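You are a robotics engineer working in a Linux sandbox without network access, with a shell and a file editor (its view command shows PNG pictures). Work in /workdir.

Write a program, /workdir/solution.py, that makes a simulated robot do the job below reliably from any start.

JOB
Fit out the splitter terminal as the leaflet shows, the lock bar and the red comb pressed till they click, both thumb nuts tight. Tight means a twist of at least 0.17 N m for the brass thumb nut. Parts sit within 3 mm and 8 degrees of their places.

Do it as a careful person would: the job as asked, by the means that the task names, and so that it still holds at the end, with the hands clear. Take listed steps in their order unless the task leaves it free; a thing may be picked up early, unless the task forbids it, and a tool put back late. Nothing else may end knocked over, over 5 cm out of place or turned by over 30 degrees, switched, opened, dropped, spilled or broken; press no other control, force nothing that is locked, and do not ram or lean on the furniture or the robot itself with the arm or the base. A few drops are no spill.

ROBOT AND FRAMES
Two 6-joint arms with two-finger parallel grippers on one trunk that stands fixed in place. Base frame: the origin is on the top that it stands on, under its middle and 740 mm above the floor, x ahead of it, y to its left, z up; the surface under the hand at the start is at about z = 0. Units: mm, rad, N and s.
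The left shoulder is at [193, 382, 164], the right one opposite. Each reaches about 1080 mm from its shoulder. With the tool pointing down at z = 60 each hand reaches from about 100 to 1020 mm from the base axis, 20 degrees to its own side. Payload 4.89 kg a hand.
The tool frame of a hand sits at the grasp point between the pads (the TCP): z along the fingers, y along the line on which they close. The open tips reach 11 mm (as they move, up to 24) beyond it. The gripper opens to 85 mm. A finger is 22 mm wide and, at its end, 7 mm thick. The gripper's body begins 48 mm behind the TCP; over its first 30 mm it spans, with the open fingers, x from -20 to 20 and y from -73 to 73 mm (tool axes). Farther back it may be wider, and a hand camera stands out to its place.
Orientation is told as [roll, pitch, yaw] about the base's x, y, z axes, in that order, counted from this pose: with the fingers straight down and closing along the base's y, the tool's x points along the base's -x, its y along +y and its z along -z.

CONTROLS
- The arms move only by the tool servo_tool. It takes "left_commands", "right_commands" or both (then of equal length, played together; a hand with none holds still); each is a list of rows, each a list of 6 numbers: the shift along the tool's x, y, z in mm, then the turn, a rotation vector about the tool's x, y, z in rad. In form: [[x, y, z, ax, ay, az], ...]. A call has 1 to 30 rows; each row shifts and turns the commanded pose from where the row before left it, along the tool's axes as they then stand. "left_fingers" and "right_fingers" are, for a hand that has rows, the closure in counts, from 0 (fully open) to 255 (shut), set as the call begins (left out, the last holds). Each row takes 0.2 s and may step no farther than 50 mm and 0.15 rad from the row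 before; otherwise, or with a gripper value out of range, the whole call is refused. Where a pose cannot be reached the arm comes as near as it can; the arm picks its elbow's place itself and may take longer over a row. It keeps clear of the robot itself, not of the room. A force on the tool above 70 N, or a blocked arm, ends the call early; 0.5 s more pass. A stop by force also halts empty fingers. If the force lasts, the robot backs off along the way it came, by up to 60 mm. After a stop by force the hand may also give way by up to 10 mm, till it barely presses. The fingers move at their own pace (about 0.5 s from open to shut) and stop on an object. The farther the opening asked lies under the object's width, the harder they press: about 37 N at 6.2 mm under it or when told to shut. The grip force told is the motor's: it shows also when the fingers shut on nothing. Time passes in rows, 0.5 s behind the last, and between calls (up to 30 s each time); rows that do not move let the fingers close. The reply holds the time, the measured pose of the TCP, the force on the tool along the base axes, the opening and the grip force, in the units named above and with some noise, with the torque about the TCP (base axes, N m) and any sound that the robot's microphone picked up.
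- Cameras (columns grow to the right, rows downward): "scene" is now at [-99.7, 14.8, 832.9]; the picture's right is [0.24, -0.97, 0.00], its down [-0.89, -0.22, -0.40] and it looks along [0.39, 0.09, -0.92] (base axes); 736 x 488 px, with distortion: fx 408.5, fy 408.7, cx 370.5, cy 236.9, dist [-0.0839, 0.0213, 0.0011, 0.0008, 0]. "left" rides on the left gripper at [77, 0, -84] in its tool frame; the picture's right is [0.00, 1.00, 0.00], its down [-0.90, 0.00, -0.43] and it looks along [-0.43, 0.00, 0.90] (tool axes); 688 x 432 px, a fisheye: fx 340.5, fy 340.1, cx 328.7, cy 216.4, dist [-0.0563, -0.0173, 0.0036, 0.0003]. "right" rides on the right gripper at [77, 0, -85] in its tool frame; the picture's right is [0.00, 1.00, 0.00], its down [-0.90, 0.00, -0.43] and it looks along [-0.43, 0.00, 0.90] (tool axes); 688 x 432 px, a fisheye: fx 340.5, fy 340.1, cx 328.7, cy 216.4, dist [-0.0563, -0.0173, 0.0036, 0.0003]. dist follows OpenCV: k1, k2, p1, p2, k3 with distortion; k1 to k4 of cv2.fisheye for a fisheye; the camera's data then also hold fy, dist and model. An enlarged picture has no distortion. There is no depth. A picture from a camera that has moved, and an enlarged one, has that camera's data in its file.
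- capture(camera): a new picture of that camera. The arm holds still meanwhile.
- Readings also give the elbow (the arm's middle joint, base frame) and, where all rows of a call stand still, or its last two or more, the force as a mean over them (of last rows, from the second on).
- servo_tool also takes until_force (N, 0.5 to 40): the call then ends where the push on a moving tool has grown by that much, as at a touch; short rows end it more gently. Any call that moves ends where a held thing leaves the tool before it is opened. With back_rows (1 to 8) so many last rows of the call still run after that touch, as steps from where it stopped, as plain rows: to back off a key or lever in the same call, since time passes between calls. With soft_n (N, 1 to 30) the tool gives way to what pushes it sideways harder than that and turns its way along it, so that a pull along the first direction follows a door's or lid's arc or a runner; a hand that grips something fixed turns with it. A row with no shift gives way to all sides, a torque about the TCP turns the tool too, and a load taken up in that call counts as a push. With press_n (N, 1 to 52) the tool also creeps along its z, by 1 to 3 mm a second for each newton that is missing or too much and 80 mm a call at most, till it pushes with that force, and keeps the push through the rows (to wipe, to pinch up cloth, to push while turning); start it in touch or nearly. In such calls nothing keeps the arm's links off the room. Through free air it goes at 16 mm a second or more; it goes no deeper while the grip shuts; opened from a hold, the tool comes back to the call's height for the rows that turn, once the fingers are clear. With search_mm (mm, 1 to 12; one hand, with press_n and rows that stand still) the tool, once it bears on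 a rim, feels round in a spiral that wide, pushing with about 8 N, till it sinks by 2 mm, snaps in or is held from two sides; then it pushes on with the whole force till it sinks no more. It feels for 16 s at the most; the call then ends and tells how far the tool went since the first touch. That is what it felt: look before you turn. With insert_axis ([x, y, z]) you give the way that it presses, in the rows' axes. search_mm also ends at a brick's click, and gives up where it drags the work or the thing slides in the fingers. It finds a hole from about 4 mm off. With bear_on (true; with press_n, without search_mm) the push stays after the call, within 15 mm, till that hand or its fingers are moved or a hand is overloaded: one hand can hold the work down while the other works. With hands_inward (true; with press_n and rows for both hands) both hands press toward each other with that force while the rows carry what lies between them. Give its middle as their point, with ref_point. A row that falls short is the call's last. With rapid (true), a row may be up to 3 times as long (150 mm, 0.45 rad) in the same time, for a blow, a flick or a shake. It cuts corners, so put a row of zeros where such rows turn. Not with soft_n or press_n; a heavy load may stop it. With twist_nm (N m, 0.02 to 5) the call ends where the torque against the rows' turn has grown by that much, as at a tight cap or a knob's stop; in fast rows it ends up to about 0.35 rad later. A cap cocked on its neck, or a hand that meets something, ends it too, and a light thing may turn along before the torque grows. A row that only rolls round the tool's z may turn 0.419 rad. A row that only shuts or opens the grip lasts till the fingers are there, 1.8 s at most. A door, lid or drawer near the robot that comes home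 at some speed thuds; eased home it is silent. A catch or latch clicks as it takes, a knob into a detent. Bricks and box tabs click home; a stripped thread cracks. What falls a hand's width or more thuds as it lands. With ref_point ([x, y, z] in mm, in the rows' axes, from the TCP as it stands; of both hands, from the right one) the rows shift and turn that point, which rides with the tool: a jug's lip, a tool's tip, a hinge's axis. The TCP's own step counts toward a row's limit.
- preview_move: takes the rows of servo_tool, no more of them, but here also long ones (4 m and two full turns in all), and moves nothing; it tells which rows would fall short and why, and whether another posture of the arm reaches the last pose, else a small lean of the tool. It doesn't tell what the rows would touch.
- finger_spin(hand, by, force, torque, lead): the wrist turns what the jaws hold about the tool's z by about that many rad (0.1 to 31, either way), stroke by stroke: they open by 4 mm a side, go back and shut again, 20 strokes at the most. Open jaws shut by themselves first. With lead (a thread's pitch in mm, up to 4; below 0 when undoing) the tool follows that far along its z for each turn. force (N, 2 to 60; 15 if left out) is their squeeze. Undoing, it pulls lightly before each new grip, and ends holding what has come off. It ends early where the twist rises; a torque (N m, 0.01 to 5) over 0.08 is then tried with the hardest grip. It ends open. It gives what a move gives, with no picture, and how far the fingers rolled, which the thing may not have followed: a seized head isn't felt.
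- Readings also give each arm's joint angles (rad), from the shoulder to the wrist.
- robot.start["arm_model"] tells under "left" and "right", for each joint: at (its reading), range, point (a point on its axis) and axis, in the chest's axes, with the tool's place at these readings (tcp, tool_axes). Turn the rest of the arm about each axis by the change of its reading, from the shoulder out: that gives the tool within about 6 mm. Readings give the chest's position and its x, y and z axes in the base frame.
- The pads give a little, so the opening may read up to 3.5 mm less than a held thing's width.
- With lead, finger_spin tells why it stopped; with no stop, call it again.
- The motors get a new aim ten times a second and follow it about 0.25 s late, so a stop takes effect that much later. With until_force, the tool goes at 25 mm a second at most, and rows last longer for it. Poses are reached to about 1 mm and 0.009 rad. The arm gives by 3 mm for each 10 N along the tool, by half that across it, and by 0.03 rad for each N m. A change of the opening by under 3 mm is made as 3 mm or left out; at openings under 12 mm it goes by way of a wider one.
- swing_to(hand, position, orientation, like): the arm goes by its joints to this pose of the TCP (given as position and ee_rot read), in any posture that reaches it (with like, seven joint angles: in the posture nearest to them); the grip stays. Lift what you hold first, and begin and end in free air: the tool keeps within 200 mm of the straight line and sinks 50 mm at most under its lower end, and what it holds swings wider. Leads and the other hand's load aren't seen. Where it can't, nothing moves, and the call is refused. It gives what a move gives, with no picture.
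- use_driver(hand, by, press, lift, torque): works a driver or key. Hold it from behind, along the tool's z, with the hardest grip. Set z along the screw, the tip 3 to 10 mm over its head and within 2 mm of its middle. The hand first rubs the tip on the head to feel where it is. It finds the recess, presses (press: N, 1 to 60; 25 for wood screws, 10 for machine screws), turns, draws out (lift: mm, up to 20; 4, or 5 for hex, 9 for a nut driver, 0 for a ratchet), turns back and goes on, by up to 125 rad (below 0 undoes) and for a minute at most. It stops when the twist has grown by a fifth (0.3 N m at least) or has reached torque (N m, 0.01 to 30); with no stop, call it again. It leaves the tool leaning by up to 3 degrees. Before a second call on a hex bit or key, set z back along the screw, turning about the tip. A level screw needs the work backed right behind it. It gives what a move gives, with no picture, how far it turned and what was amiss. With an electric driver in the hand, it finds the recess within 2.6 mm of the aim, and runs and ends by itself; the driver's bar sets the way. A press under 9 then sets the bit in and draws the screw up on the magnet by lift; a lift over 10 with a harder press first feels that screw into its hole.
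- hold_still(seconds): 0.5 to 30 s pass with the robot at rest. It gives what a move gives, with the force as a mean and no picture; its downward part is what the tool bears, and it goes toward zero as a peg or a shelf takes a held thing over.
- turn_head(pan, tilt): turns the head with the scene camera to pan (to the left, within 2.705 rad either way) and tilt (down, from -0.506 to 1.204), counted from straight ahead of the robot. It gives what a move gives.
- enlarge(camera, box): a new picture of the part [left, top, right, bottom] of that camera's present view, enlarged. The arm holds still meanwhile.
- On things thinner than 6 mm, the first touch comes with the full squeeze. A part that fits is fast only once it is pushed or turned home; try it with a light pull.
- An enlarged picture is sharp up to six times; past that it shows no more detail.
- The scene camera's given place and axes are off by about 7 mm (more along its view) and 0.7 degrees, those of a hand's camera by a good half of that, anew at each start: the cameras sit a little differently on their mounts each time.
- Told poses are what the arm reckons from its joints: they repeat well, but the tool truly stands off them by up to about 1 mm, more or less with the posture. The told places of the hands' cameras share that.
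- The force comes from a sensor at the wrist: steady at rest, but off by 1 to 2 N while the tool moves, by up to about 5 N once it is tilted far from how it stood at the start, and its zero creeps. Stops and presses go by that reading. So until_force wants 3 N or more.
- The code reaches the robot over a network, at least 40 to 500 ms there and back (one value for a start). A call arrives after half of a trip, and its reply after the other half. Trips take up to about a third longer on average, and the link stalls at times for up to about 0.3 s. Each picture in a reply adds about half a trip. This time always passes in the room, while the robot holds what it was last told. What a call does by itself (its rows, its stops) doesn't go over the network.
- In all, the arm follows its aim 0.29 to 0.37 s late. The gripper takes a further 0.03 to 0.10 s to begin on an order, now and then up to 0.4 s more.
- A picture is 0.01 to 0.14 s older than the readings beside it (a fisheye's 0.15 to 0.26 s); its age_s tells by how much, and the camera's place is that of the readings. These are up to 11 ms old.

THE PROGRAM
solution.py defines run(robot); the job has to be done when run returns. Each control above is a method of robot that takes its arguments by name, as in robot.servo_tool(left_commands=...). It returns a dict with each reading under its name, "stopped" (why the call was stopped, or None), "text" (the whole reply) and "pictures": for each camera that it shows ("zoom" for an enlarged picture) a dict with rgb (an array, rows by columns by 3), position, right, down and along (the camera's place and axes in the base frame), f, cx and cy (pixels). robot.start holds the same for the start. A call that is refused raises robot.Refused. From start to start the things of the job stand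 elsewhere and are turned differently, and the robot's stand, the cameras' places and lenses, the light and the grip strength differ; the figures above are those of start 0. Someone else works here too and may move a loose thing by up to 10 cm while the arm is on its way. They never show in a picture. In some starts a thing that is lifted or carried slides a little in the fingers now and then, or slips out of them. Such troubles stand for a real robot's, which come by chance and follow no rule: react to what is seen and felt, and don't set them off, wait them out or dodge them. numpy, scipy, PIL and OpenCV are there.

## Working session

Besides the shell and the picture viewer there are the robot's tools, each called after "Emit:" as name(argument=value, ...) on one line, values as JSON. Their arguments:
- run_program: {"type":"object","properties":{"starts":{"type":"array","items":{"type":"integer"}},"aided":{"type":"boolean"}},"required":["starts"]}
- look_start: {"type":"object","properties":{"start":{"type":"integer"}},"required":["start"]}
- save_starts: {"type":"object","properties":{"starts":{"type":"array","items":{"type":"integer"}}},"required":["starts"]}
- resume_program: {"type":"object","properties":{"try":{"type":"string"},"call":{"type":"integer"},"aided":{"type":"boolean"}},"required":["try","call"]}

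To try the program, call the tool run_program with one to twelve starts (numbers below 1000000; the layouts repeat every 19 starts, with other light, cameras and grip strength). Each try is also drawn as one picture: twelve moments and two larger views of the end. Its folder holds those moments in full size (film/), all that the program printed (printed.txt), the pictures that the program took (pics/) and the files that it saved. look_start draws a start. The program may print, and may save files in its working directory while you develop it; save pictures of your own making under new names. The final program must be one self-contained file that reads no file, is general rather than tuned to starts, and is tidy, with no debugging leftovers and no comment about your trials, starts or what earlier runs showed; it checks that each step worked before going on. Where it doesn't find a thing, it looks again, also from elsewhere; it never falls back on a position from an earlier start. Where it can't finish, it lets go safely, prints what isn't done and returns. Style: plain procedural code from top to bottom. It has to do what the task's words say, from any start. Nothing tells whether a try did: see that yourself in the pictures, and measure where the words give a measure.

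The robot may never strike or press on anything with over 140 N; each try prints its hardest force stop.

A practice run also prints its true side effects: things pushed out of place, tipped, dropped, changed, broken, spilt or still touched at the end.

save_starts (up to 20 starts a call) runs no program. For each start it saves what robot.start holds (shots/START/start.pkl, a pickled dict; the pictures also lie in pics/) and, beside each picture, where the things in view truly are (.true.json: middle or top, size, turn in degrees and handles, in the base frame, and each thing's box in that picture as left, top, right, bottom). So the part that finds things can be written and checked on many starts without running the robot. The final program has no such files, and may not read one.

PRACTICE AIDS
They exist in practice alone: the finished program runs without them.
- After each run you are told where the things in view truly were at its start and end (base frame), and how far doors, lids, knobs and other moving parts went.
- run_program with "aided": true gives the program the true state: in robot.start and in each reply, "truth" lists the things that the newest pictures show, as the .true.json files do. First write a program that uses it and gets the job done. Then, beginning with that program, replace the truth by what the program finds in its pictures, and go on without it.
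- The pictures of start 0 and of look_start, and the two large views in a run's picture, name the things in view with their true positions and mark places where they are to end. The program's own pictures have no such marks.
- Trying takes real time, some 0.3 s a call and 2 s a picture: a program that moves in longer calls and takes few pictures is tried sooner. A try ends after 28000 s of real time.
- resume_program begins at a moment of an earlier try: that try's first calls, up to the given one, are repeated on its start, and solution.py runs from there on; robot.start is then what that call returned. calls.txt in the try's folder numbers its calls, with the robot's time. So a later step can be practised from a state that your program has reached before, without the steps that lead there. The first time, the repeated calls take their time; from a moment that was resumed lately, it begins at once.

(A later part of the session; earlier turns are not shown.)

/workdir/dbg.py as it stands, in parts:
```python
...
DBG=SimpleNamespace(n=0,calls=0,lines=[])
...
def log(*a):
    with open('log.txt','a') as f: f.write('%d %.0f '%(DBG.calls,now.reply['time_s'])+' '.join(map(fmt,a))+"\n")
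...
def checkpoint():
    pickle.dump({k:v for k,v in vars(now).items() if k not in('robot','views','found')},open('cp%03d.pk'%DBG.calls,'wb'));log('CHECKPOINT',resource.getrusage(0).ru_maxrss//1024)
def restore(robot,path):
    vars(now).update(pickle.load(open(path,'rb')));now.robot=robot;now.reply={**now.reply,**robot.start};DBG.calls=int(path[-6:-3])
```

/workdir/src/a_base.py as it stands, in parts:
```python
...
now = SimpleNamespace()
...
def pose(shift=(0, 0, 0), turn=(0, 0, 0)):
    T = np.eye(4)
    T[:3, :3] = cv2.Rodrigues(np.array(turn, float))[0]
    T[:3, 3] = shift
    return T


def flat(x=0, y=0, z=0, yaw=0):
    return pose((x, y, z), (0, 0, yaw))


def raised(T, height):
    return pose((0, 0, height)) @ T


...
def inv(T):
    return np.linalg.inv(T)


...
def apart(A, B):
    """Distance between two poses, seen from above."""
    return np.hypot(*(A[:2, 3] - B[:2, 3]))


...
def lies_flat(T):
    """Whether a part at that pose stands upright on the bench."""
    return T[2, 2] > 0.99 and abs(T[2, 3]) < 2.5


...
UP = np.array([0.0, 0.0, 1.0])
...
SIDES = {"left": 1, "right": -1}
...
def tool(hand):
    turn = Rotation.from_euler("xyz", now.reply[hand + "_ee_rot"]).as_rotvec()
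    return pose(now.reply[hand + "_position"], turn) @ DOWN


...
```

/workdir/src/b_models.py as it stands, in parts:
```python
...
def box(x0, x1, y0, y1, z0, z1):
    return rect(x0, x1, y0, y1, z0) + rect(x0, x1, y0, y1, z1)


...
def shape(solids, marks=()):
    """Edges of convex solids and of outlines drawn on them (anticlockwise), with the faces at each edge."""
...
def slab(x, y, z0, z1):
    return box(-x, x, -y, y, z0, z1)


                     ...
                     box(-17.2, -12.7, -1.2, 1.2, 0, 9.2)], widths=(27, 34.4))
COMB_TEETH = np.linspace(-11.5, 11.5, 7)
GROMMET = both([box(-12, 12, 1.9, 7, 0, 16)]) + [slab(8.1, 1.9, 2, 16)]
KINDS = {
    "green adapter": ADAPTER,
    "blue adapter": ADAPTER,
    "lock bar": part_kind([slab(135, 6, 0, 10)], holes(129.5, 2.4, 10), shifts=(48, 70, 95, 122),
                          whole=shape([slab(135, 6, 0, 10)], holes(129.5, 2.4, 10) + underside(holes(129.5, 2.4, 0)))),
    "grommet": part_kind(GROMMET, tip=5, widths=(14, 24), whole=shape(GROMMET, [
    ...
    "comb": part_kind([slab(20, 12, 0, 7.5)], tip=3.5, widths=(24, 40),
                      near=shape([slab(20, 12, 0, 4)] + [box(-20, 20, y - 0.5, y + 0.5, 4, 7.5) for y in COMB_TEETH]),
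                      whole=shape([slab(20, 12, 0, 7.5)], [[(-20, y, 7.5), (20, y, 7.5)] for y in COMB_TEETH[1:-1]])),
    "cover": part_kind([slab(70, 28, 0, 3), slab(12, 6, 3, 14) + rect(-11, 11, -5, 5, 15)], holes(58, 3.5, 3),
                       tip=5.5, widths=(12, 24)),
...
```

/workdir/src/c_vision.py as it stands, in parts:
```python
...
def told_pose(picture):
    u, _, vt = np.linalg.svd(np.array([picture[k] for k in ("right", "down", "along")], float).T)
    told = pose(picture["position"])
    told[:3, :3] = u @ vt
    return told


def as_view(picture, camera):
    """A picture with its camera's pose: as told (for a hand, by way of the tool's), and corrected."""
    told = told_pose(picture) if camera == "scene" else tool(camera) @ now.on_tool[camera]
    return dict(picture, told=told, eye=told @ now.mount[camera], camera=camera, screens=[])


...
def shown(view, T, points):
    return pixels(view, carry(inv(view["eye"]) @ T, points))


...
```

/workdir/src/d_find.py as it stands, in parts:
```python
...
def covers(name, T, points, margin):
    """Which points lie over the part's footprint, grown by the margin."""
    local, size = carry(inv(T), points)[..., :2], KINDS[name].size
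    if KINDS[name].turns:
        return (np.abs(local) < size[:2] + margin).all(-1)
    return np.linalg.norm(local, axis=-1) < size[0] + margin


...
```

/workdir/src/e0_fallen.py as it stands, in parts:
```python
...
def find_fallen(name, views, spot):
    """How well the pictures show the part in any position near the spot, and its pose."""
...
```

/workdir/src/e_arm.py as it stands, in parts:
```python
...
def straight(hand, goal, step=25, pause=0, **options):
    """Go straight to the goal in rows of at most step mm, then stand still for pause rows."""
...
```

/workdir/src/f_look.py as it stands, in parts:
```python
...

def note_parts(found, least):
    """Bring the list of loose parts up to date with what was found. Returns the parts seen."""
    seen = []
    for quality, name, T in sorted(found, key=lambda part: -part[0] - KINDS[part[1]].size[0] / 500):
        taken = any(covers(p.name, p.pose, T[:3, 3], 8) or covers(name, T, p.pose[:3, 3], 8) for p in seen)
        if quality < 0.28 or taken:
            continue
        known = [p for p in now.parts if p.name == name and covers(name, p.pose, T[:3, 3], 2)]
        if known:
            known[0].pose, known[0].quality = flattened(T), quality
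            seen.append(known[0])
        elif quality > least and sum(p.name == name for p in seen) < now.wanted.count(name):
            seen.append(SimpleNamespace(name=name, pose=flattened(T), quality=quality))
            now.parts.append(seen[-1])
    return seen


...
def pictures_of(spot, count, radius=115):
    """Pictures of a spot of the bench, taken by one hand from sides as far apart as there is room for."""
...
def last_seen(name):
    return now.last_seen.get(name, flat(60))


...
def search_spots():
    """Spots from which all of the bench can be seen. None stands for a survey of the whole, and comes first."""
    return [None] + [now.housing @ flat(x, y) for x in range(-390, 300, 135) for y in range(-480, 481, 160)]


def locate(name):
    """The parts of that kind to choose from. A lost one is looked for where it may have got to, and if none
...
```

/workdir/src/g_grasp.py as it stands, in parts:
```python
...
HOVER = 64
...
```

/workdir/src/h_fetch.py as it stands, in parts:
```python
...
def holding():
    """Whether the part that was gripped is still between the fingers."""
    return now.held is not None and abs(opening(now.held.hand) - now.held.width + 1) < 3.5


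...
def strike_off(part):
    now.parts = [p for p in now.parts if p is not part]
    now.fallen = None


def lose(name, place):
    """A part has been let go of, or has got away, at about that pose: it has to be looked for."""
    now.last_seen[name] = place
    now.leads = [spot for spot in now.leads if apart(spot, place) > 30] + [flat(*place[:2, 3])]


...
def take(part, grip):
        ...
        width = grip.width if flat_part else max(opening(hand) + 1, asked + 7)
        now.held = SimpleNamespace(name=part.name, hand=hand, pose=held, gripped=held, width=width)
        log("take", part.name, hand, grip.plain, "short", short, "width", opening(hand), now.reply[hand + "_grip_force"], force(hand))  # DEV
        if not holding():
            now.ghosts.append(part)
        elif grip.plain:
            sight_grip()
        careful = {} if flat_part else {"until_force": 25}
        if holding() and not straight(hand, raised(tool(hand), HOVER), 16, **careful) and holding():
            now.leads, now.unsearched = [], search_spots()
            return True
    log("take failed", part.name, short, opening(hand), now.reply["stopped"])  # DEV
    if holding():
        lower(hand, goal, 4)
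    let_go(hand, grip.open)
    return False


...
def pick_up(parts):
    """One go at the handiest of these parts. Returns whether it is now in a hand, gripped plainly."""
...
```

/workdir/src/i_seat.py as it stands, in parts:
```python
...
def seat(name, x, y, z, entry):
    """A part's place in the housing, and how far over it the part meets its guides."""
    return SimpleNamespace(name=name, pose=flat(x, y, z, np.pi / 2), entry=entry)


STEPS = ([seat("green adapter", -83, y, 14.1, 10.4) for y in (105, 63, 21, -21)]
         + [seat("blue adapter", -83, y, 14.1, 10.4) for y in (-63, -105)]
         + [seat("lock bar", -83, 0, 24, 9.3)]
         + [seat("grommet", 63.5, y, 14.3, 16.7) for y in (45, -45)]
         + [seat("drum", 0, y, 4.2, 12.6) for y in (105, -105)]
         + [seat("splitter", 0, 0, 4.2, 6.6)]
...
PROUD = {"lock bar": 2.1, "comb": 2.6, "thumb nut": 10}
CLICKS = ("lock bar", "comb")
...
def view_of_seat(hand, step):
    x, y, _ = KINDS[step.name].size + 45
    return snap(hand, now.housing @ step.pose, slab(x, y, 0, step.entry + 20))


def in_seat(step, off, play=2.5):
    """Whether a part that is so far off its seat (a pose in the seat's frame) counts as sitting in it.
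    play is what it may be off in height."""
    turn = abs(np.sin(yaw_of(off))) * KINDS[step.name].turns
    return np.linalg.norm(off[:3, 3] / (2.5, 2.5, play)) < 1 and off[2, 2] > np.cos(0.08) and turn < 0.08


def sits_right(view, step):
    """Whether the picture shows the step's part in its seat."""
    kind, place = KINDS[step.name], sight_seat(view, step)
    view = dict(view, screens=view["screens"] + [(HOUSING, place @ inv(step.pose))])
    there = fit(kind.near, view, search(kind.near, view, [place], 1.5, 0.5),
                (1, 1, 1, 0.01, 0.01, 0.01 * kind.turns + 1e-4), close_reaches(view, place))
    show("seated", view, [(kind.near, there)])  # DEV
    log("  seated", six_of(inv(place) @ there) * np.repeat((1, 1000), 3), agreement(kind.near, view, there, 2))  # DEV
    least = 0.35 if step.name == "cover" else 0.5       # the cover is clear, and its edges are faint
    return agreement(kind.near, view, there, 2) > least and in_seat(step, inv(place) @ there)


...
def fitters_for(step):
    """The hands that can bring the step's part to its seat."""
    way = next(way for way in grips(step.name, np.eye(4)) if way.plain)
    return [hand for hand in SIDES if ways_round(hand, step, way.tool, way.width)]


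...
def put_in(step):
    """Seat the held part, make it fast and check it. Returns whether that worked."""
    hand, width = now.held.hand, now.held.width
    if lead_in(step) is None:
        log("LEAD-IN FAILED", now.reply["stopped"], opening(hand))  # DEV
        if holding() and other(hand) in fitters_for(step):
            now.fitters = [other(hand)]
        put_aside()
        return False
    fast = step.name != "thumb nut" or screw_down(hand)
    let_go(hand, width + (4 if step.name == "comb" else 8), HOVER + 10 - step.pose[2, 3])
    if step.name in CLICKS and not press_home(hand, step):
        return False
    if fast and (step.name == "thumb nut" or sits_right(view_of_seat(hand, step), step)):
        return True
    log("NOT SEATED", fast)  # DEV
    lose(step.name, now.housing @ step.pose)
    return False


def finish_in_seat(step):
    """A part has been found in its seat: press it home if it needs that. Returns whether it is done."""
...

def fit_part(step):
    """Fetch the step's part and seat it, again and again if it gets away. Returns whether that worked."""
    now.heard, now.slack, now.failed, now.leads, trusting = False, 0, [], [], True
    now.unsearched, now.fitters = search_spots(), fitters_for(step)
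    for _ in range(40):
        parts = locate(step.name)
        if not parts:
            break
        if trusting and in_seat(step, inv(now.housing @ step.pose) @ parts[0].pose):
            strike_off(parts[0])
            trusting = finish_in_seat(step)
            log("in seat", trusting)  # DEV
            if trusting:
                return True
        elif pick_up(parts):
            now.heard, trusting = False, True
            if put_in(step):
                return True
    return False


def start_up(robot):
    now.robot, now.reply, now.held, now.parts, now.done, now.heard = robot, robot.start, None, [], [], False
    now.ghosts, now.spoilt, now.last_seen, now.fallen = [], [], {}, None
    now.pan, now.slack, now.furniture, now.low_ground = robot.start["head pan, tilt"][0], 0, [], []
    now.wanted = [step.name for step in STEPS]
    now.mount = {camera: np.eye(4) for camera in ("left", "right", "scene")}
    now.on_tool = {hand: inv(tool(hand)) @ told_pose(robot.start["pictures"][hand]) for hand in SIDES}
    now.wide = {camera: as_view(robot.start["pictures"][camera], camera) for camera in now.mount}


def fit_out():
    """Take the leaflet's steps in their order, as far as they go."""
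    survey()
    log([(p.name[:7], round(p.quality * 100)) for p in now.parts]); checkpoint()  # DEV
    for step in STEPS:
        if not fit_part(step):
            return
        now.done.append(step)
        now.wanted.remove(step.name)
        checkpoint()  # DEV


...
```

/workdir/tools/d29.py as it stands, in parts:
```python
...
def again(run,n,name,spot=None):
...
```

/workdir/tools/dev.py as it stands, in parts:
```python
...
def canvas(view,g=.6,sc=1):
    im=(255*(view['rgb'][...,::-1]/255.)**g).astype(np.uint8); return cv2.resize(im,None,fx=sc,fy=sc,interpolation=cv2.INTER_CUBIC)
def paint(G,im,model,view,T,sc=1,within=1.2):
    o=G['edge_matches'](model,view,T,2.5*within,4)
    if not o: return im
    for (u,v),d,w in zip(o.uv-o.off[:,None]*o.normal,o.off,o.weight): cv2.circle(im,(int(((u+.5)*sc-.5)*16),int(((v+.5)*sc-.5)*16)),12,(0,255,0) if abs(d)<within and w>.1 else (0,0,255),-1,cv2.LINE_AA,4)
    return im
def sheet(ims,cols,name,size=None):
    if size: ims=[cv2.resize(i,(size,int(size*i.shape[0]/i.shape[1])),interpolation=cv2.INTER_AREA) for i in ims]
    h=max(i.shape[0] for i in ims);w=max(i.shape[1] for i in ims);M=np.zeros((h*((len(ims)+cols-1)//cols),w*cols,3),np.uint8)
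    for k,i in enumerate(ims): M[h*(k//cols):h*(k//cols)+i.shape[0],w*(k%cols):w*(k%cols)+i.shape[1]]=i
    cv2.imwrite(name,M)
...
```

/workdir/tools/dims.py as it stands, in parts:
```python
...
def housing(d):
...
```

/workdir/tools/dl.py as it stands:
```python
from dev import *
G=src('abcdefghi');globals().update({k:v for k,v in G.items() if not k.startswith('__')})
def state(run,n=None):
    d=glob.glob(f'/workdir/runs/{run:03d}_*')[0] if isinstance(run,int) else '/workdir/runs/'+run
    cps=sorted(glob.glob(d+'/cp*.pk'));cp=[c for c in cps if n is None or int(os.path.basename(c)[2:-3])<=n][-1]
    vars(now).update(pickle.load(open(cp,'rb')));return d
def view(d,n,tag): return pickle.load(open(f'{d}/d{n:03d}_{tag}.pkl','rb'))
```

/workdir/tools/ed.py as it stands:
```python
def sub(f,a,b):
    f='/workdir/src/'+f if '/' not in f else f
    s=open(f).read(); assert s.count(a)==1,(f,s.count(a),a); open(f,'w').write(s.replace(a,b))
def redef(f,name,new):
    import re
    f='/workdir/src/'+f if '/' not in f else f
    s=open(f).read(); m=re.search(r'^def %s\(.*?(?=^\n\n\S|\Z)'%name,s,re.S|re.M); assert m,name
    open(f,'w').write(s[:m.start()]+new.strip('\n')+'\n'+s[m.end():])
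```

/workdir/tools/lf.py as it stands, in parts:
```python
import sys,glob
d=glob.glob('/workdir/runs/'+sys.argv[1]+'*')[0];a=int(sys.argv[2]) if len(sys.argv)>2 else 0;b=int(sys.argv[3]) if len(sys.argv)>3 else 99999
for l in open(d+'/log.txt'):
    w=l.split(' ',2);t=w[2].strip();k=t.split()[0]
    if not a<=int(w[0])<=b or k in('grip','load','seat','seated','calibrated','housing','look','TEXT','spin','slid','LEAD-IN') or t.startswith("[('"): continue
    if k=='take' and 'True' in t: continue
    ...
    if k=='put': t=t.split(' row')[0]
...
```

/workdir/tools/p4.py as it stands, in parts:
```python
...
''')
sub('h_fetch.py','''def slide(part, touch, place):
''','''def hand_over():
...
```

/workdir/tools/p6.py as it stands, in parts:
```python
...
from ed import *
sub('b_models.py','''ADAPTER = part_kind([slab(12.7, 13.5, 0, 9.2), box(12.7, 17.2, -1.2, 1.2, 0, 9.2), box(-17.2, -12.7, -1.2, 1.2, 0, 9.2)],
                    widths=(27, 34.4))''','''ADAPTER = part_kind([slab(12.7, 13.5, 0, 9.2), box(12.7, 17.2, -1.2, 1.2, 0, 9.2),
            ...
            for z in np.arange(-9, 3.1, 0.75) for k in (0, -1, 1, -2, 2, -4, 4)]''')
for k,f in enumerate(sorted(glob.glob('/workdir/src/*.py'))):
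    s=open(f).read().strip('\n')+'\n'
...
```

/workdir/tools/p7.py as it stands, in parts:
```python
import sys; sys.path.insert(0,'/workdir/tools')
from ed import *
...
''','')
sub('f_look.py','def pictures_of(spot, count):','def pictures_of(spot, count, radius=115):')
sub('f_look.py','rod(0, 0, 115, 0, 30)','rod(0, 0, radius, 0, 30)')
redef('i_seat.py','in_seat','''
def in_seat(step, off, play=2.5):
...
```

```bash
cd /workdir; cat runs/03[6-9]*/log.txt | grep TEXT | sed 's/.*TEXT//' | sort | uniq -c | sort -rn | head; cat > tools/p8.py <<'EOF'
import sys,glob; sys.path.insert(0,'/workdir/tools')
from ed import *
for f in glob.glob('/workdir/src/*.py'):
    s=open(f).read(); open(f,'w').write(s.replace('now.wanted','wanted()'))
sub('f_look.py','''def note_parts(found, least):''','''def wanted():
    return [step.name for step in now.todo]


def note_parts(found, least):''')
sub('h_fetch.py','''    now.last_seen[name] = place
''','''    now.last_seen[name] = place
    now.shaken |= apart(place, now.housing) < 220
''')
sub('h_fetch.py','''        if holding() and not straight(hand, raised(tool(hand), HOVER), 16, **careful) and holding():
''','''        free = holding() and not now.heard      # a part that has just clicked in must not be pulled
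        if free and not straight(hand, raised(tool(hand), HOVER), 16, **careful) and holding():
''')
redef('i_seat.py','fit_part','''
def lies_open(step):
    """Whether a fitted part sits loose in its seat, easy to see and with no larger one on top of it."""
    larger = [top for top in now.done if KINDS[top.name].size[0] >= KINDS[step.name].size[0]]
    return step.name not in (*PROUD, "cover") and not any(
        top.pose[2, 3] > step.pose[2, 3] and covers(top.name, top.pose, step.pose[:3, 3], 0) for top in larger)


def check_fitted():
    """After a mishap at the housing, look at the fitted parts from three sides. If one has left its seat,
    its step comes next again. Returns whether all sit right."""
    views = pictures_of(now.housing @ flat(-25), 3, 165)
    for step in filter(lies_open, now.done):
        if len(views) > 1 and not any(sits_right(view, step) for view in views):
            log("SHIFTED", step.name, step.pose[:2, 3])  # DEV
            now.done, now.todo = [done for done in now.done if done is not step], [step] + now.todo
            now.leads, now.fallen = [], None
            lose(step.name, now.housing @ step.pose)
            break
    now.shaken = False
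    log("audit", len(views))  # DEV
    return not now.leads


def fit_part(step):
    """Fetch the step's part and seat it, again and again if it gets away. Returns whether that worked."""
    now.heard, now.slack, now.failed, trusting = False, 0, [], True
    now.unsearched, now.fitters = search_spots(), fitters_for(step)
    for _ in range(40):
        if now.heard and step.name in CLICKS:
            return True
        now.heard, parts = False, locate(step.name)
        if not parts or (now.shaken and lies_flat(parts[0].pose) and not check_fitted()):
            break
        if trusting and in_seat(step, inv(now.housing @ step.pose) @ parts[0].pose, 7 if step.name in CLICKS else 2.5):
            strike_off(parts[0])
            trusting = finish_in_seat(step)
            log("in seat", trusting)  # DEV
            if trusting:
                return True
        elif pick_up(parts):
            trusting = True
            if put_in(step):
                return True
    return False
''')
sub('i_seat.py','''    views = pictures_of(now.housing @ flat(-25), 3, 165)
    for step in filter(lies_open, now.done):
        if len(views) > 1 and not any(sits_right(view, step) for view in views):
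            log("SHIFTED", step.name, step.pose[:2, 3])  # DEV
            now.done, now.todo = [done for done in now.done if done is not step], [step] + now.todo
            now.leads, now.fallen = [], None
            lose(step.name, now.housing @ step.pose)
            break
    now.shaken = False
    log("audit", len(views))  # DEV
    return not now.leads
''','''    views = pictures_of(now.housing @ flat(-25), 3, 165)
    shifted = [step for step in now.done
               if len(views) > 1 and lies_open(step) and not any(sits_right(view, step) for view in views)]
    for step in shifted[:1]:
        now.done, now.todo = [done for done in now.done if done is not step], [step] + now.todo
        now.leads, now.fallen = [], None
        lose(step.name, now.housing @ step.pose)
    now.shaken = False
    log("audit", len(views), [(step.name, step.pose[1, 3]) for step in shifted])  # DEV
    return not shifted
''')
redef('i_seat.py','start_up','''
def start_up(robot):
    now.robot, now.reply, now.held, now.heard, now.shaken = robot, robot.start, None, False, False
    now.todo, now.done, now.parts, now.ghosts, now.spoilt, now.leads = list(STEPS), [], [], [], [], []
    now.last_seen, now.fallen = {}, None
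    now.pan, now.slack, now.furniture, now.low_ground = robot.start["head pan, tilt"][0], 0, [], []
    now.mount = {camera: np.eye(4) for camera in ("left", "right", "scene")}
    now.on_tool = {hand: inv(tool(hand)) @ told_pose(robot.start["pictures"][hand]) for hand in SIDES}
    now.wide = {camera: as_view(robot.start["pictures"][camera], camera) for camera in now.mount}
''')
sub('i_seat.py','''    for step in STEPS:
        if not fit_part(step):
            return
        now.done.append(step)
        wanted().remove(step.name)
        checkpoint()  # DEV
''','''    for _ in range(2 * len(STEPS)):
        step = now.todo[0]
        if fit_part(step):
            now.done.append(now.todo.pop(0))
            now.leads, now.fallen = [], None
            checkpoint()  # DEV
        if not now.todo or now.todo[0] is step:
            return
''')
sub('i_seat.py','if wanted() else','if now.todo else')
sub('/workdir/dbg.py','now.robot=robot;','now.robot=robot;now.todo=STEPS[len(now.done):];now.shaken=False;now.leads=[];')
sub('/workdir/tools/dl.py',"'rb')));return d","'rb')));now.todo=STEPS[len(now.done):];return d")
EOF
python tools/p8.py; ./mkfinal; grep -n 'wanted' src/*.py | cut -c1-170; cat tools/exp_case.py; cat tools/exp_drop2.py
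```

```text
     37  ['heard: snap']
      1  ['heard: pop']
unused ['run']
1977 lines; over 120: 0 max 120
src/f_look.py:114:def wanted():
src/f_look.py:129:        elif quality > least and sum(p.name == name for p in seen) < wanted().count(name):
src/f_look.py:140:    """The kinds of which fewer parts are known than are still wanted."""
src/f_look.py:141:    return {name for name in wanted() if sum(p.name == name for p in now.parts) < wanted().count(name)}
src/f_look.py:152:    found = [part for view, area in tiles for part in scan(view, area, wanted())]
src/f_look.py:196:        found = scan(views[0], area_round(spot, 140, 140), wanted())
src/h_fetch.py:52:    seen = note_parts(scan(view, area, wanted()) + [(quality, part.name, T)] * int(quality > 0.55), 0.7)
src/i_seat.py:280:    print("Not done: " + ", ".join(wanted()) if now.todo else "The terminal is fitted out.")
CASES={34:('030_start34/cp441.pk',441,6,(-83,0)),35:('030_start35/cp661.pk',701,14,(-40,12)),37:('030_start37/cp653.pk',711,12,(16,72))}
def run(robot):
    for k,(cp,n,i,at) in CASES.items():
        if abs(float(open('/workdir/runs/'+cp[:11]+'/calls.txt').read().split('\n')[n-1].split()[1])-robot.start['time_s'])<1.5: break
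    else: print('no case',robot.start['time_s']);return
    restore(robot,'/workdir/runs/'+cp);DBG.calls=n
    now.done=now.done[:i];now.wanted=[s.name for s in STEPS[i:]];step=STEPS[i];now.last_seen={}
    T=now.housing@flat(*at)
    if k==34: T=turned_over(step.name,now.housing@step.pose)
    else: now.parts=[p for p in now.parts if p.name!=step.name or (k==37 and (inv(now.housing)@p.pose)[0,3]<0)]
    global locate
    _locate=locate
    def locate(name):
        if not hasattr(DBG,'first'): DBG.first=1;lose(name,T)
        if DBG.calls>n+260: return []
        return _locate(name)
    for step in STEPS[i:i+(2 if k==37 else 1)]:
        if not fit_part(step): log('FAILED',step.name);print('FAILED',len(now.done),step.name);break
        now.done.append(step);now.wanted.remove(step.name);checkpoint()
    else: print('DONE')
RESUME=''
P_DROP=0.5
_lead_in=lead_in
def lead_in(step):
    dice=np.random.default_rng([int(now.reply['time_s']*10),len(now.done)])
    if getattr(step,'dropped',0) or dice.random()>P_DROP: step.dropped=1;return _lead_in(step)
    step.dropped=1;hand=now.held.hand;big=KINDS[step.name].size[0]>35
    if dice.random()<.25: P=now.housing@step.pose@flat(*dice.normal(0,1.5,2),step.entry+dice.uniform(4,25));tilt=(0,0);yaws=[0,np.pi]
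    else: P=now.housing@flat(dice.uniform(-100,60),dice.uniform(-130,130),HOVER+4+dice.uniform(0,40));tilt=dice.normal(0,.03 if big else .15,2);yaws=dice.uniform(0,6.3,20)
    for yaw in yaws:
        goal=P@flat(yaw=yaw)@pose(turn=(*tilt,0))@inv(now.held.pose)
        if room_left(hand,goal,carried_by(hand),rest_pose(other(hand)))[0]>5: break
    if travel(hand,raised(goal,max(0,HOVER+4-P[2,3]))) and not straight(hand,goal):
        log('FORCED DROP',step.name,(inv(now.housing)@P)[:3,3])
        servo(hand,STILL,now.held.width+6);straight(hand,raised(tool(hand),25));servo(hand,STILL,now.held.width-7)
    return None
_look_round=look_round
def look_round(name,spot):
    DBG.looks=getattr(DBG,'looks',[])+[len(now.done)]
    if DBG.looks.count(len(now.done))>9: print('GAVE UP',len(now.done),name);log('GAVE UP');raise StopIteration
    return _look_round(name,spot)
def run(robot):
    try: run2(robot)
    except StopIteration: pass
def run2(robot):
    if RESUME: restore(robot,RESUME)
    else:
        start_up(robot)
        if not set_up(): print('SET-UP FAILED');return
        survey()
        log([(p.name[:7],round(p.quality*100)) for p in now.parts]);checkpoint()
    for step in STEPS[len(now.done):]:
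        if not fit_part(step): log('FAILED',step.name);print('FAILED',len(now.done),step.name);break
        now.done.append(step);now.wanted.remove(step.name);checkpoint()
    else: print('DONE')
```

```bash
cd /workdir; sed -n '379p;438,443p;483,487p' runs/039_start48/calls.txt; cat > exp.py <<'EOF'
def run(robot):
    restore(robot,'/workdir/runs/039_start48/cp379.pk');t=robot.start['time_s']
    if t>900:
        now.parts=[p for p in now.parts if p.name!='comb']
        DBG.calls=485 if t>1100 else 425
        lose('comb',flat(455,-220) if t>1100 else now.housing@STEPS[15].pose)
    global survey
    _survey=survey
    def survey():
        global survey
        survey=_survey
    fit_out();print(wanted())
EOF
./mk; sed -n '423,427p' runs/039_start48/calls.txt; grep -A0 '^#42[2-9]\|^#48[2-7]' runs/039_start48/texts.txt | cut -c1-150
```

```text
379 803.8 s enlarge
438 984.7 s servo_tool
439 987.1 s servo_tool
440 988.5 s servo_tool
441 990.0 s servo_tool
442 992.0 s servo_tool
443 993.7 s servo_tool
483 1135.2 s servo_tool
484 1136.7 s servo_tool
485 1138.3 s servo_tool
486 1140.5 s servo_tool
487 1141.8 s servo_tool
423 935.7 s servo_tool
424 938.0 s servo_tool
425 939.4 s servo_tool
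426 940.6 s servo_tool
427 944.4 s servo_tool
#422 servo_tool {'right_commands': (26, array([69.29, -7.01, -3.81,  0.  , -0.  , -3.17]))}
--
#423 servo_tool {'right_commands': (6, array([-0.3 , -0.45, 30.56, -0.  , -0.01,  0.  ]))}
--
#424 servo_tool {'right_commands': (4, array([  0.06,   0.06, -30.23,  -0.  ,  -0.  ,   0.  ])), 'until_force': 25}
--
#425 servo_tool {'right_commands': (1, array([0, 0, 0, 0, 0, 0])), 'right_fingers': 142}
--
#426 servo_tool {'right_commands': (1, array([  0.02,   0.  , -10.  ,  -0.  ,   0.  ,   0.  ]))}
--
#427 servo_tool {'right_commands': (13, array([  4.86,   9.91, -76.15,   0.16,  -0.16,   1.57])), 'right_fingers': 1}
--
#428 servo_tool {'right_commands': (2, array([0, 0, 0, 0, 0, 0]))}
--
#429 enlarge {'camera': 'right', 'box': [177, 0, 479, 259]}
--
#482 servo_tool {'right_commands': (2, array([-0.81, -5.86,  0.16, -0.19, -0.  ,  0.03]))}
--
#483 servo_tool {'right_commands': (23, array([10.5 , -0.54, 67.51, -0.  ,  0.  ,  0.  ])), 'until_force': 4}
--
#484 servo_tool {'right_commands': (1, array([0, 0, 0, 0, 0, 0])), 'right_fingers': 137}
--
#485 servo_tool {'right_commands': (3, array([ -9.37,  -0.13, -63.31,  -0.  ,  -0.  ,  -0.  ]))}
--
#486 servo_tool {'right_commands': (2, array([-4.1 , -0.21,  3.9 , -0.  ,  0.14, -0.  ])), 'right_fingers': 142}
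--
#487 servo_tool {'right_commands': (1, array([0, 0, 0, 0, 0, 0]))}
```

Emit:
resume_program(try="039_start48", call=485)

```text
start 48: the program ran to its end; ended at 1963 s after 212 calls; force stops 0; side effects: none; picture: runs/040_start48/film.png
truly, at the start (base frame, mm): black splitter block middle [378.0, 349.0, 7.0], turned -78.0 degrees; green duplex adapter middle [463.0, 217.0, 5.0], turned 33.0 degrees; green duplex adapter middle [253.0, 164.0, 5.0], turned -91.0 degrees; green duplex adapter middle [330.0, 76.0, 5.0], turned 96.0 degrees; green duplex adapter middle [295.0, 270.0, 5.0], turned -17.0 degrees; blue duplex adapter middle [360.0, 146.0, 5.0], turned 177.0 degrees; blue duplex adapter middle [186.0, 297.0, 5.0], turned 21.0 degrees; routing drum middle [144.0, 187.0, 10.0], turned -59.0 degrees; cable grommet middle [387.0, 84.0, 8.0], turned 25.0 degrees; tray spacer middle [181.0, -322.0, 9.0], turned -108.0 degrees; routing drum middle [222.0, 81.0, 10.0], turned 91.0 degrees; cable grommet middle [524.0, 161.0, 8.0], turned -141.0 degrees; tray spacer middle [244.0, -434.0, 9.0], turned -125.0 degrees; cream splice cassette middle [398.0, -614.0, 6.0], turned 177.0 degrees; clear cassette cover middle [121.0, -163.0, 8.0], turned 39.0 degrees; orange lock bar middle [444.0, 9.0, 5.0], turned -81.0 degrees
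truly, at the end (base frame, mm): black splitter block middle [335.0, -121.0, 11.0], turned -90.0 degrees; green duplex adapter middle [252.0, -100.0, 19.0], turned 90.0 degrees; green duplex adapter middle [252.0, -141.0, 19.0], turned 90.0 degrees; green duplex adapter middle [252.0, -58.0, 19.0], turned 90.0 degrees; green duplex adapter middle [252.0, -15.0, 19.0], turned 90.0 degrees; blue duplex adapter middle [252.0, -183.0, 19.0], turned 90.0 degrees; blue duplex adapter middle [252.0, -225.0, 19.0], turned 90.0 degrees; routing drum middle [336.0, -225.0, 14.0], turned 31.0 degrees; cable grommet middle [399.0, -75.0, 22.0], turned 90.0 degrees; routing drum middle [335.0, -16.0, 14.0], turned -111.0 degrees; cable grommet middle [398.0, -166.0, 22.0], turned -90.0 degrees; cream splice cassette middle [336.0, -120.0, 27.0], turned 90.0 degrees; clear cassette cover middle [335.0, -120.0, 40.0], turned 90.0 degrees; orange lock bar middle [252.0, -120.0, 29.0], turned -90.0 degrees; brass thumb nut middle [335.0, -62.0, 45.0], turned -29.0 degrees; brass thumb nut middle [335.0, -178.0, 45.0], turned -80.0 degrees
[]
```

Emit:
resume_program(try="039_start48", call=425)

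```text
start 48: the program ran to its end; ended at 1501 s after 124 calls; force stops 0; side effects: none; picture: runs/041_start48/film.png
truly, at the start (base frame, mm): black splitter block middle [378.0, 349.0, 7.0], turned -78.0 degrees; green duplex adapter middle [463.0, 217.0, 5.0], turned 33.0 degrees; green duplex adapter middle [253.0, 164.0, 5.0], turned -91.0 degrees; green duplex adapter middle [330.0, 76.0, 5.0], turned 96.0 degrees; green duplex adapter middle [295.0, 270.0, 5.0], turned -17.0 degrees; blue duplex adapter middle [360.0, 146.0, 5.0], turned 177.0 degrees; blue duplex adapter middle [186.0, 297.0, 5.0], turned 21.0 degrees; routing drum middle [144.0, 187.0, 10.0], turned -59.0 degrees; cable grommet middle [387.0, 84.0, 8.0], turned 25.0 degrees; tray spacer middle [181.0, -322.0, 9.0], turned -108.0 degrees; routing drum middle [222.0, 81.0, 10.0], turned 91.0 degrees; cable grommet middle [524.0, 161.0, 8.0], turned -141.0 degrees; tray spacer middle [244.0, -434.0, 9.0], turned -125.0 degrees; cream splice cassette middle [398.0, -614.0, 6.0], turned 177.0 degrees; clear cassette cover middle [121.0, -163.0, 8.0], turned 39.0 degrees; orange lock bar middle [444.0, 9.0, 5.0], turned -81.0 degrees
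truly, at the end (base frame, mm): black splitter block middle [335.0, -121.0, 11.0], turned -90.0 degrees; green duplex adapter middle [252.0, -100.0, 19.0], turned 90.0 degrees; green duplex adapter middle [252.0, -141.0, 19.0], turned 90.0 degrees; green duplex adapter middle [252.0, -58.0, 19.0], turned 90.0 degrees; green duplex adapter middle [252.0, -15.0, 19.0], turned 90.0 degrees; blue duplex adapter middle [252.0, -183.0, 19.0], turned 90.0 degrees; blue duplex adapter middle [252.0, -225.0, 19.0], turned 90.0 degrees; routing drum middle [336.0, -225.0, 14.0], turned 31.0 degrees; cable grommet middle [398.0, -76.0, 22.0], turned 90.0 degrees; routing drum middle [335.0, -16.0, 14.0], turned -111.0 degrees; cable grommet middle [398.0, -166.0, 22.0], turned -90.0 degrees; cream splice cassette middle [335.0, -120.0, 28.0], turned -90.0 degrees; clear cassette cover middle [336.0, -120.0, 40.0], turned 90.0 degrees; orange lock bar middle [252.0, -120.0, 29.0], turned -90.0 degrees; brass thumb nut middle [335.0, -62.0, 45.0], turned -30.0 degrees; brass thumb nut middle [335.0, -178.0, 45.0], turned -78.0 degrees
[]
```

```bash
cd /workdir; python tools/lf.py 040_start48 | cut -c1-130; echo; python tools/lf.py 041_start48 | cut -c1-130; grep seated runs/040_start48/log.txt | head -12 | awk '{print $NF}' | tr '\n' ' '
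```

```text
485 CP 101
495 fallen comb 3 0.87 [120.88 -101.05 -0.08] tilt 0.19 off 2.05
495 choice right 24 38 13.18 lean 0.25 0 0
501 STOP ['row 1 (right hand): the held thing left the tool']
501 take comb right False short 0.73 width 10.80 1.10 
501 take failed comb 0.73 10.80 row 1 (right hand): the held thing left the tool
513 fallen comb 3 0.87 [121.31 -112.94 0.26] tilt 0.21 off 11.90
513 choice left 24 38 26.74 lean 0.26 0 0
520 take comb left False short 0.78 width 10.10 0.00 
520 take failed comb 0.78 10.10 None
533 fallen comb 3 0.88 [123.88 -122.82 0.07] tilt 0.21 off 10.21
533 choice right 40 54 40.46 lean 0.21 0 0
540 take comb right False short 0.70 width 40.00 39.60 
543 put down [457.71 -245.66] 2.41 True
554 audit 3 [('cassette', np.float64(0.0))]
563 fallen cassette 3 0.84 [-0.04 7.31 21.93] tilt 0.14 off 7.31
563 choice right 56.00 70.00 12.49 lean 0.14 0 0
570 take cassette right False short 0.21 width 56.20 40.10 
573 put down [338.6 104.38] 0.44 True
590 insert 11.97
594 insert -0.22
597 CP 297
612 insert 2.21
616 touch 0 1.81
617 press 1.41 [-4.6 -1.5 20.1] False
618 press 0.31 [-7.5 -4. 31. ] True
623 CP 297
637 insert 0.11
640 CP 297
654 insert 17.41
658 insert 6.50
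664 CP 297
664 choice right 24.80 38.80 10.98 lean 0.15 0 0
671 take thumb nut right False short 0.57 width 24.80 27.70 
674 put down [300.83 -320.49] 0.00 True
691 insert 6.32
697 CP 297

425 CP 101
434 fallen comb 3 0.78 [0.62 0.53 22.92] tilt 0.23 off 0.82
434 choice right 40 54 32.60 lean 0.23 0 0
440 take comb right False short 1.00 width 40.00 40.00 
443 put down [443.94 -119.82] -0.39 True
454 audit 3 []
468 insert 2.12
472 touch 0 1.71
473 press 1.21 [-4.3 -2.2 19. ] False
474 press 0.01 [-7.5 -3.9 30.4] True
479 CP 290
493 insert 0.07
496 CP 290
510 insert 6.69
516 CP 290
516 choice right 24.80 38.80 10.96 lean 0.15 0 0
523 take thumb nut right False short 0.90 width 24.80 26.50 
526 put down [300.52 -321.42] -0.10 True
543 insert 6.26
549 CP 290
0.53 0.74 0.93 0.96 0.19 0.24 0.24 0.91 0.91 0.51 
```

```bash
cd /workdir; cat > tools/d35.py <<'EOF'
from dl import *
ims=[]
for run,n in (('040_start48',495),('040_start48',533),('041_start48',434)):
    d='/workdir/runs/'+run
    for k in range(3):
        v=view(d,n,'fallen%d'%k);T=v['items'][0];u,w=shown(v,T,UP*4).astype(int);im=canvas(v,sc=4)
        im=paint(G,im,KINDS['comb'].whole,v,T,4);im=cv2.copyMakeBorder(im,250,250,250,250,0)
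        ims.append(im[4*w:4*w+500,4*u:4*u+500])
sheet(ims,3,'/workdir/v/a.png',420)
EOF
cd tools; python d35.py
```

```text
(no output)
```

View /workdir/v/a.png

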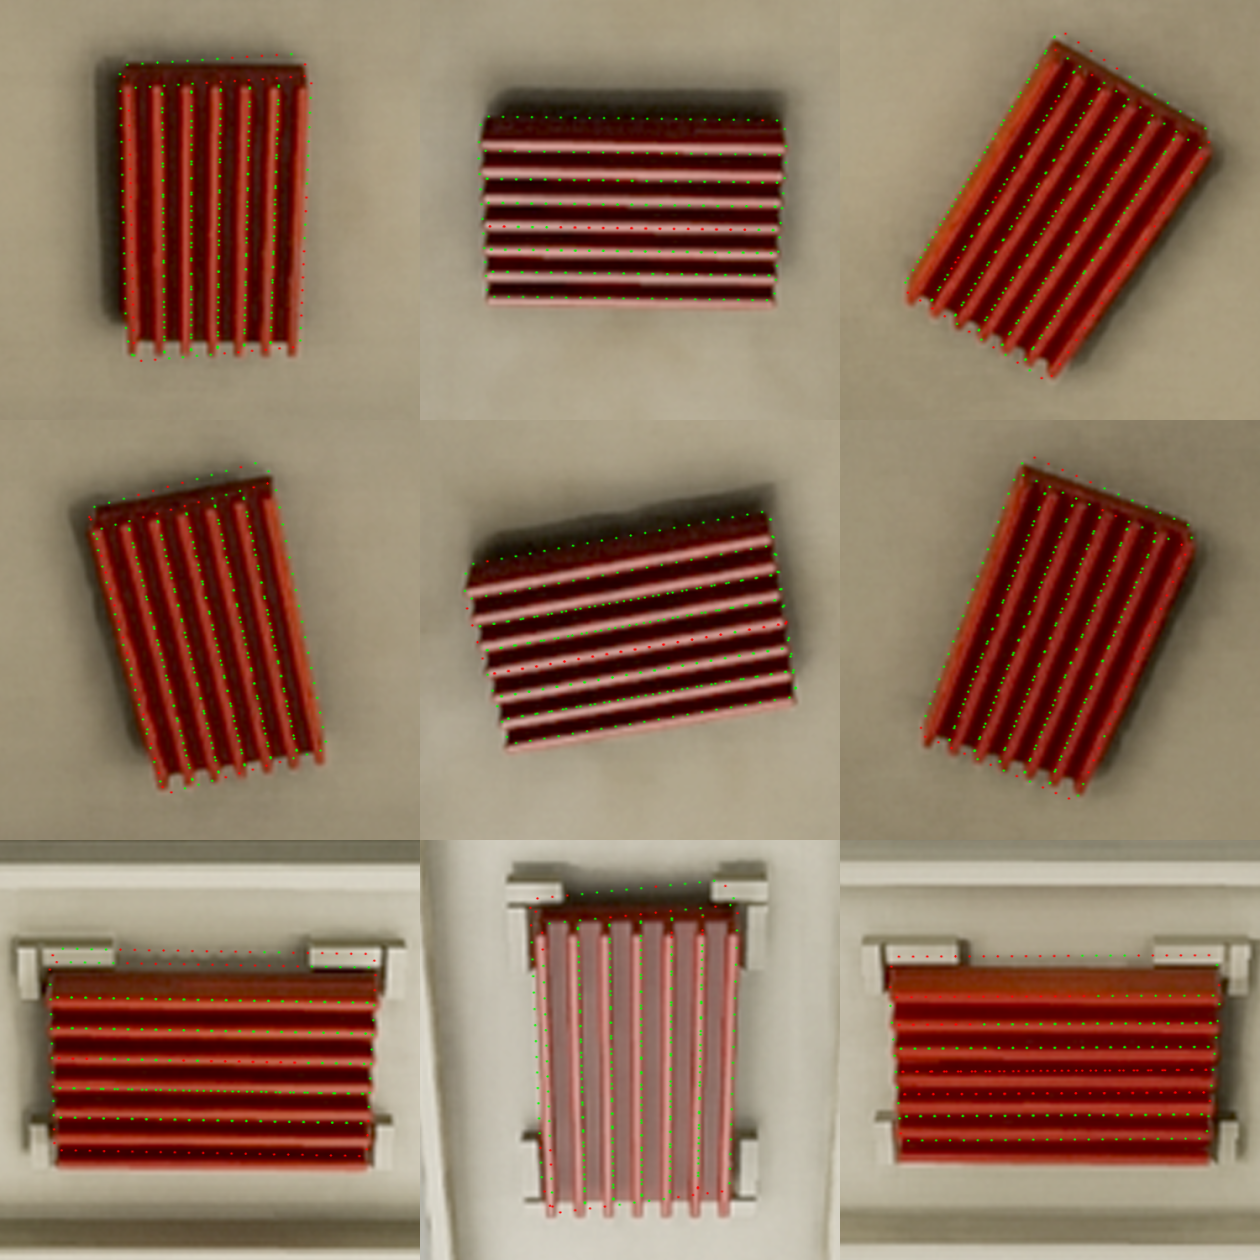

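```bash
cd /workdir; cat > tools/d36.py <<'EOF'
from dl import *
import re,sys
G['log']=lambda *a:0
K=KINDS['comb'];models={'old':K.whole,'near':K.near,'two':shape([slab(20,12,0,7.5)],[[(-20,y+e,7.5),(20,y+e,7.5)] for y in COMB_TEETH for e in (-.5,.5) if abs(y+e)<11.9])}
cases=[]
for lg in sorted(glob.glob('/workdir/runs/0[234]*/log.txt')):
    for l in open(lg):
        w=l.split()
        if w[2:4]==['fallen','comb'] and float(w[5])>.45 and not('039_start48' in lg and int(w[0])>530): cases.append((os.path.dirname(lg),int(w[0])))
print(len(cases))
for d,n in cases[int(sys.argv[1])::2]:
    try:
        state(os.path.basename(d),n);raw=[view(d,n,'fallen%d'%k) for k in range(3)]
    except Exception as e: continue
    now.done=STEPS[:15] if len(now.done)>=14 else now.done;now.ghosts=[];now.parts=[p for p in now.parts if p.name!='comb'];s=''
    for name,m in models.items():
        K.whole=m;q,T=find_fallen('comb',raw,flat(*raw[0]['items'][0][:2,3]))
        s+=' | %s %.2f %s %.2f'%(name,q,(inv(now.housing)@T)[:3,3].round(1),np.arccos(np.clip(T[2,2],-1,1)))
    print(d[-11:],n,s,flush=True)
EOF
cd tools; (OMP_NUM_THREADS=1 timeout 560 python d36.py 0 > /tmp/a0 2>&1 & OMP_NUM_THREADS=1 timeout 560 python d36.py 1 > /tmp/a1 2>&1; wait); sort /tmp/a0 /tmp/a1
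```

```text
030_start34 821  | old 0.79 [ 38.6 -94.8  23.7] 2.49 | near 0.73 [ 38.6 -94.8  23.7] 2.49 | two 0.77 [ 38.6 -94.8  23.7] 2.49
030_start34 841  | old 0.61 [120.5 -84.1  20.9] 1.58 | near 0.57 [121.2 -76.6  20.8] 1.55 | two 0.58 [121.5 -84.1  20.9] 1.58
030_start34 865  | old 0.70 [120.9 -74.    8.9] 3.09 | near 0.69 [120.9 -74.    9. ] 3.09 | two 0.73 [121. -74.   9.] 3.11
030_start34 885  | old 0.66 [123.2 -72.4  21.5] 1.57 | near 0.68 [123.2 -72.4  21.5] 1.57 | two 0.63 [123.3 -72.4  21.5] 1.57
030_start34 908  | old 0.75 [122.1 -49.1   8.6] 3.11 | near 0.70 [122.  -49.1   8.7] 3.10 | two 0.74 [122.1 -49.1   8.6] 3.11
030_start34 925  | old 0.79 [134.5  -9.6   9.2] 3.13 | near 0.66 [134.6 -10.    9. ] 3.10 | two 0.71 [134.3  -9.6   9.2] 3.11
030_start34 946  | old 0.63 [122.  -22.   21.5] 1.57 | near 0.65 [122.2 -21.9  21. ] 1.58 | two 0.61 [122.  -22.   21.4] 1.58
030_start36 802  | old 0.70 [-42.8 -85.2  16.8] 1.57 | near 0.45 [-39.3 -89.2  20.3] 1.20 | two 0.47 [-44.7 -82.4  18.5] 1.90
030_start36 826  | old 0.78 [-165.9  -74.5    8.3] 3.12 | near 0.65 [-165.7  -74.5    8.2] 3.12 | two 0.76 [-165.9  -74.5    8.3] 3.12
030_start36 846  | old 0.74 [-166.7  -74.4   20.8] 1.56 | near 0.39 [-168.1  -81.9   22.2] 1.57 | two 0.75 [-166.   -74.4   20.8] 1.56
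039_start48 401  | old 0.86 [ 4.7  0.  28. ] 0.17 | near 0.89 [ 4.9  0.5 27.6] 0.17 | two 0.88 [ 4.6  0.3 27.6] 0.13
039_start48 435  | old 0.86 [-0.8  0.3 27. ] 0.05 | near 0.69 [-2.7  0.4 27.6] 0.63 | two 0.92 [-0.2  0.2 27.6] 0.01
039_start48 452  | old 0.80 [ 0.  -0.1 26. ] 0.06 | near 0.87 [ 0.1 -0.1 26.1] 0.04 | two 0.89 [ 0.2 -0.1 26.2] 0.03
039_start48 474  | old 0.85 [ 121.8 -100.3   -0.3] 0.19 | near 0.87 [ 121.8 -100.     0.5] 0.06 | two 0.92 [ 122.  -100.1    0.6] 0.06
039_start48 529  | old 0.86 [ 1.2 -2.2 25.6] 0.18 | near 0.76 [ 4.5 -1.5 23. ] 0.81 | two 0.87 [ 0.8 -2.1 26.7] 0.16
040_start48 495  | old 0.87 [ 120.8 -101.    -0.1] 0.19 | near 0.87 [ 120.8 -100.7    0.8] 0.06 | two 0.92 [ 120.9 -100.7    0.8] 0.06
040_start48 513  | old 0.86 [ 121.3 -112.9    0.2] 0.21 | near 0.86 [ 121.4 -112.4    0.9] 0.05 | two 0.90 [ 121.6 -112.3    1. ] 0.05
040_start48 533  | old 0.88 [ 123.9 -122.8    0.1] 0.21 | near 0.88 [ 123.9 -122.2    0.8] 0.06 | two 0.93 [ 123.9 -122.2    0.9] 0.06
041_start48 434  | old 0.92 [-1.1  0.4 24. ] 0.01 | near 0.82 [-0.3  0.4 27.3] 0.04 | two 0.89 [-0.7  0.2 27.9] 0.05
19
19
```

```bash
cd /workdir; grep -n 'COMB_TEETH' src/b_models.py; cat > tools/p9.py <<'EOF'
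import sys,glob; sys.path.insert(0,'/workdir/tools')
from ed import *
sub('b_models.py','''COMB_TEETH = np.linspace(-11.5, 11.5, 7)''','''COMB_TEETH = np.linspace(-11.5, 11.5, 7)[:, None] + (-0.5, 0.5)''')
sub('b_models.py','''[box(-20, 20, y - 0.5, y + 0.5, 4, 7.5) for y in COMB_TEETH]''','''[box(-20, 20, *sides, 4, 7.5) for sides in COMB_TEETH]''')
sub('b_models.py','''whole=shape([slab(20, 12, 0, 7.5)], [[(-20, y, 7.5), (20, y, 7.5)] for y in COMB_TEETH[1:-1]])),''','''whole=shape([slab(20, 12, 0, 7.5)],
                                  [[(-20, y, 7.5), (20, y, 7.5)] for y in COMB_TEETH.ravel()[1:-1]])),''')
sub('i_seat.py','''def sits_right(view, step):
    """Whether the picture shows the step's part in its seat."""''','''def sits_right(view, step, least):
    """Whether the picture shows the step's part in its seat, with at least that share of its edges."""''')
sub('i_seat.py','''    least = 0.35 if step.name == "cover" else 0.5       # the cover is clear, and its edges are faint
''','')
sub('i_seat.py','''    if fast and (step.name == "thumb nut" or sits_right(view_of_seat(hand, step), step)):''','''    least = 0.35 if step.name == "cover" else 0.5       # the cover is clear, and its edges are faint
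    if fast and (step.name == "thumb nut" or sits_right(view_of_seat(hand, step), step, least)):''')
sub('i_seat.py','sits_right(view, step) for','sits_right(view, step, 0.4) for')
EOF
grep -q 'sides in COMB_TEETH' src/b_models.py || python tools/p9.py; : > exp.py; ./mkfinal; ./mk
```

```text
105:COMB_TEETH = np.linspace(-11.5, 11.5, 7)
126:                      near=shape([slab(20, 12, 0, 4)] + [box(-20, 20, y - 0.5, y + 0.5, 4, 7.5) for y in COMB_TEETH]),
127:                      whole=shape([slab(20, 12, 0, 7.5)], [[(-20, y, 7.5), (20, y, 7.5)] for y in COMB_TEETH[1:-1]])),
unused ['run']
1978 lines; over 120: 0 max 120
```

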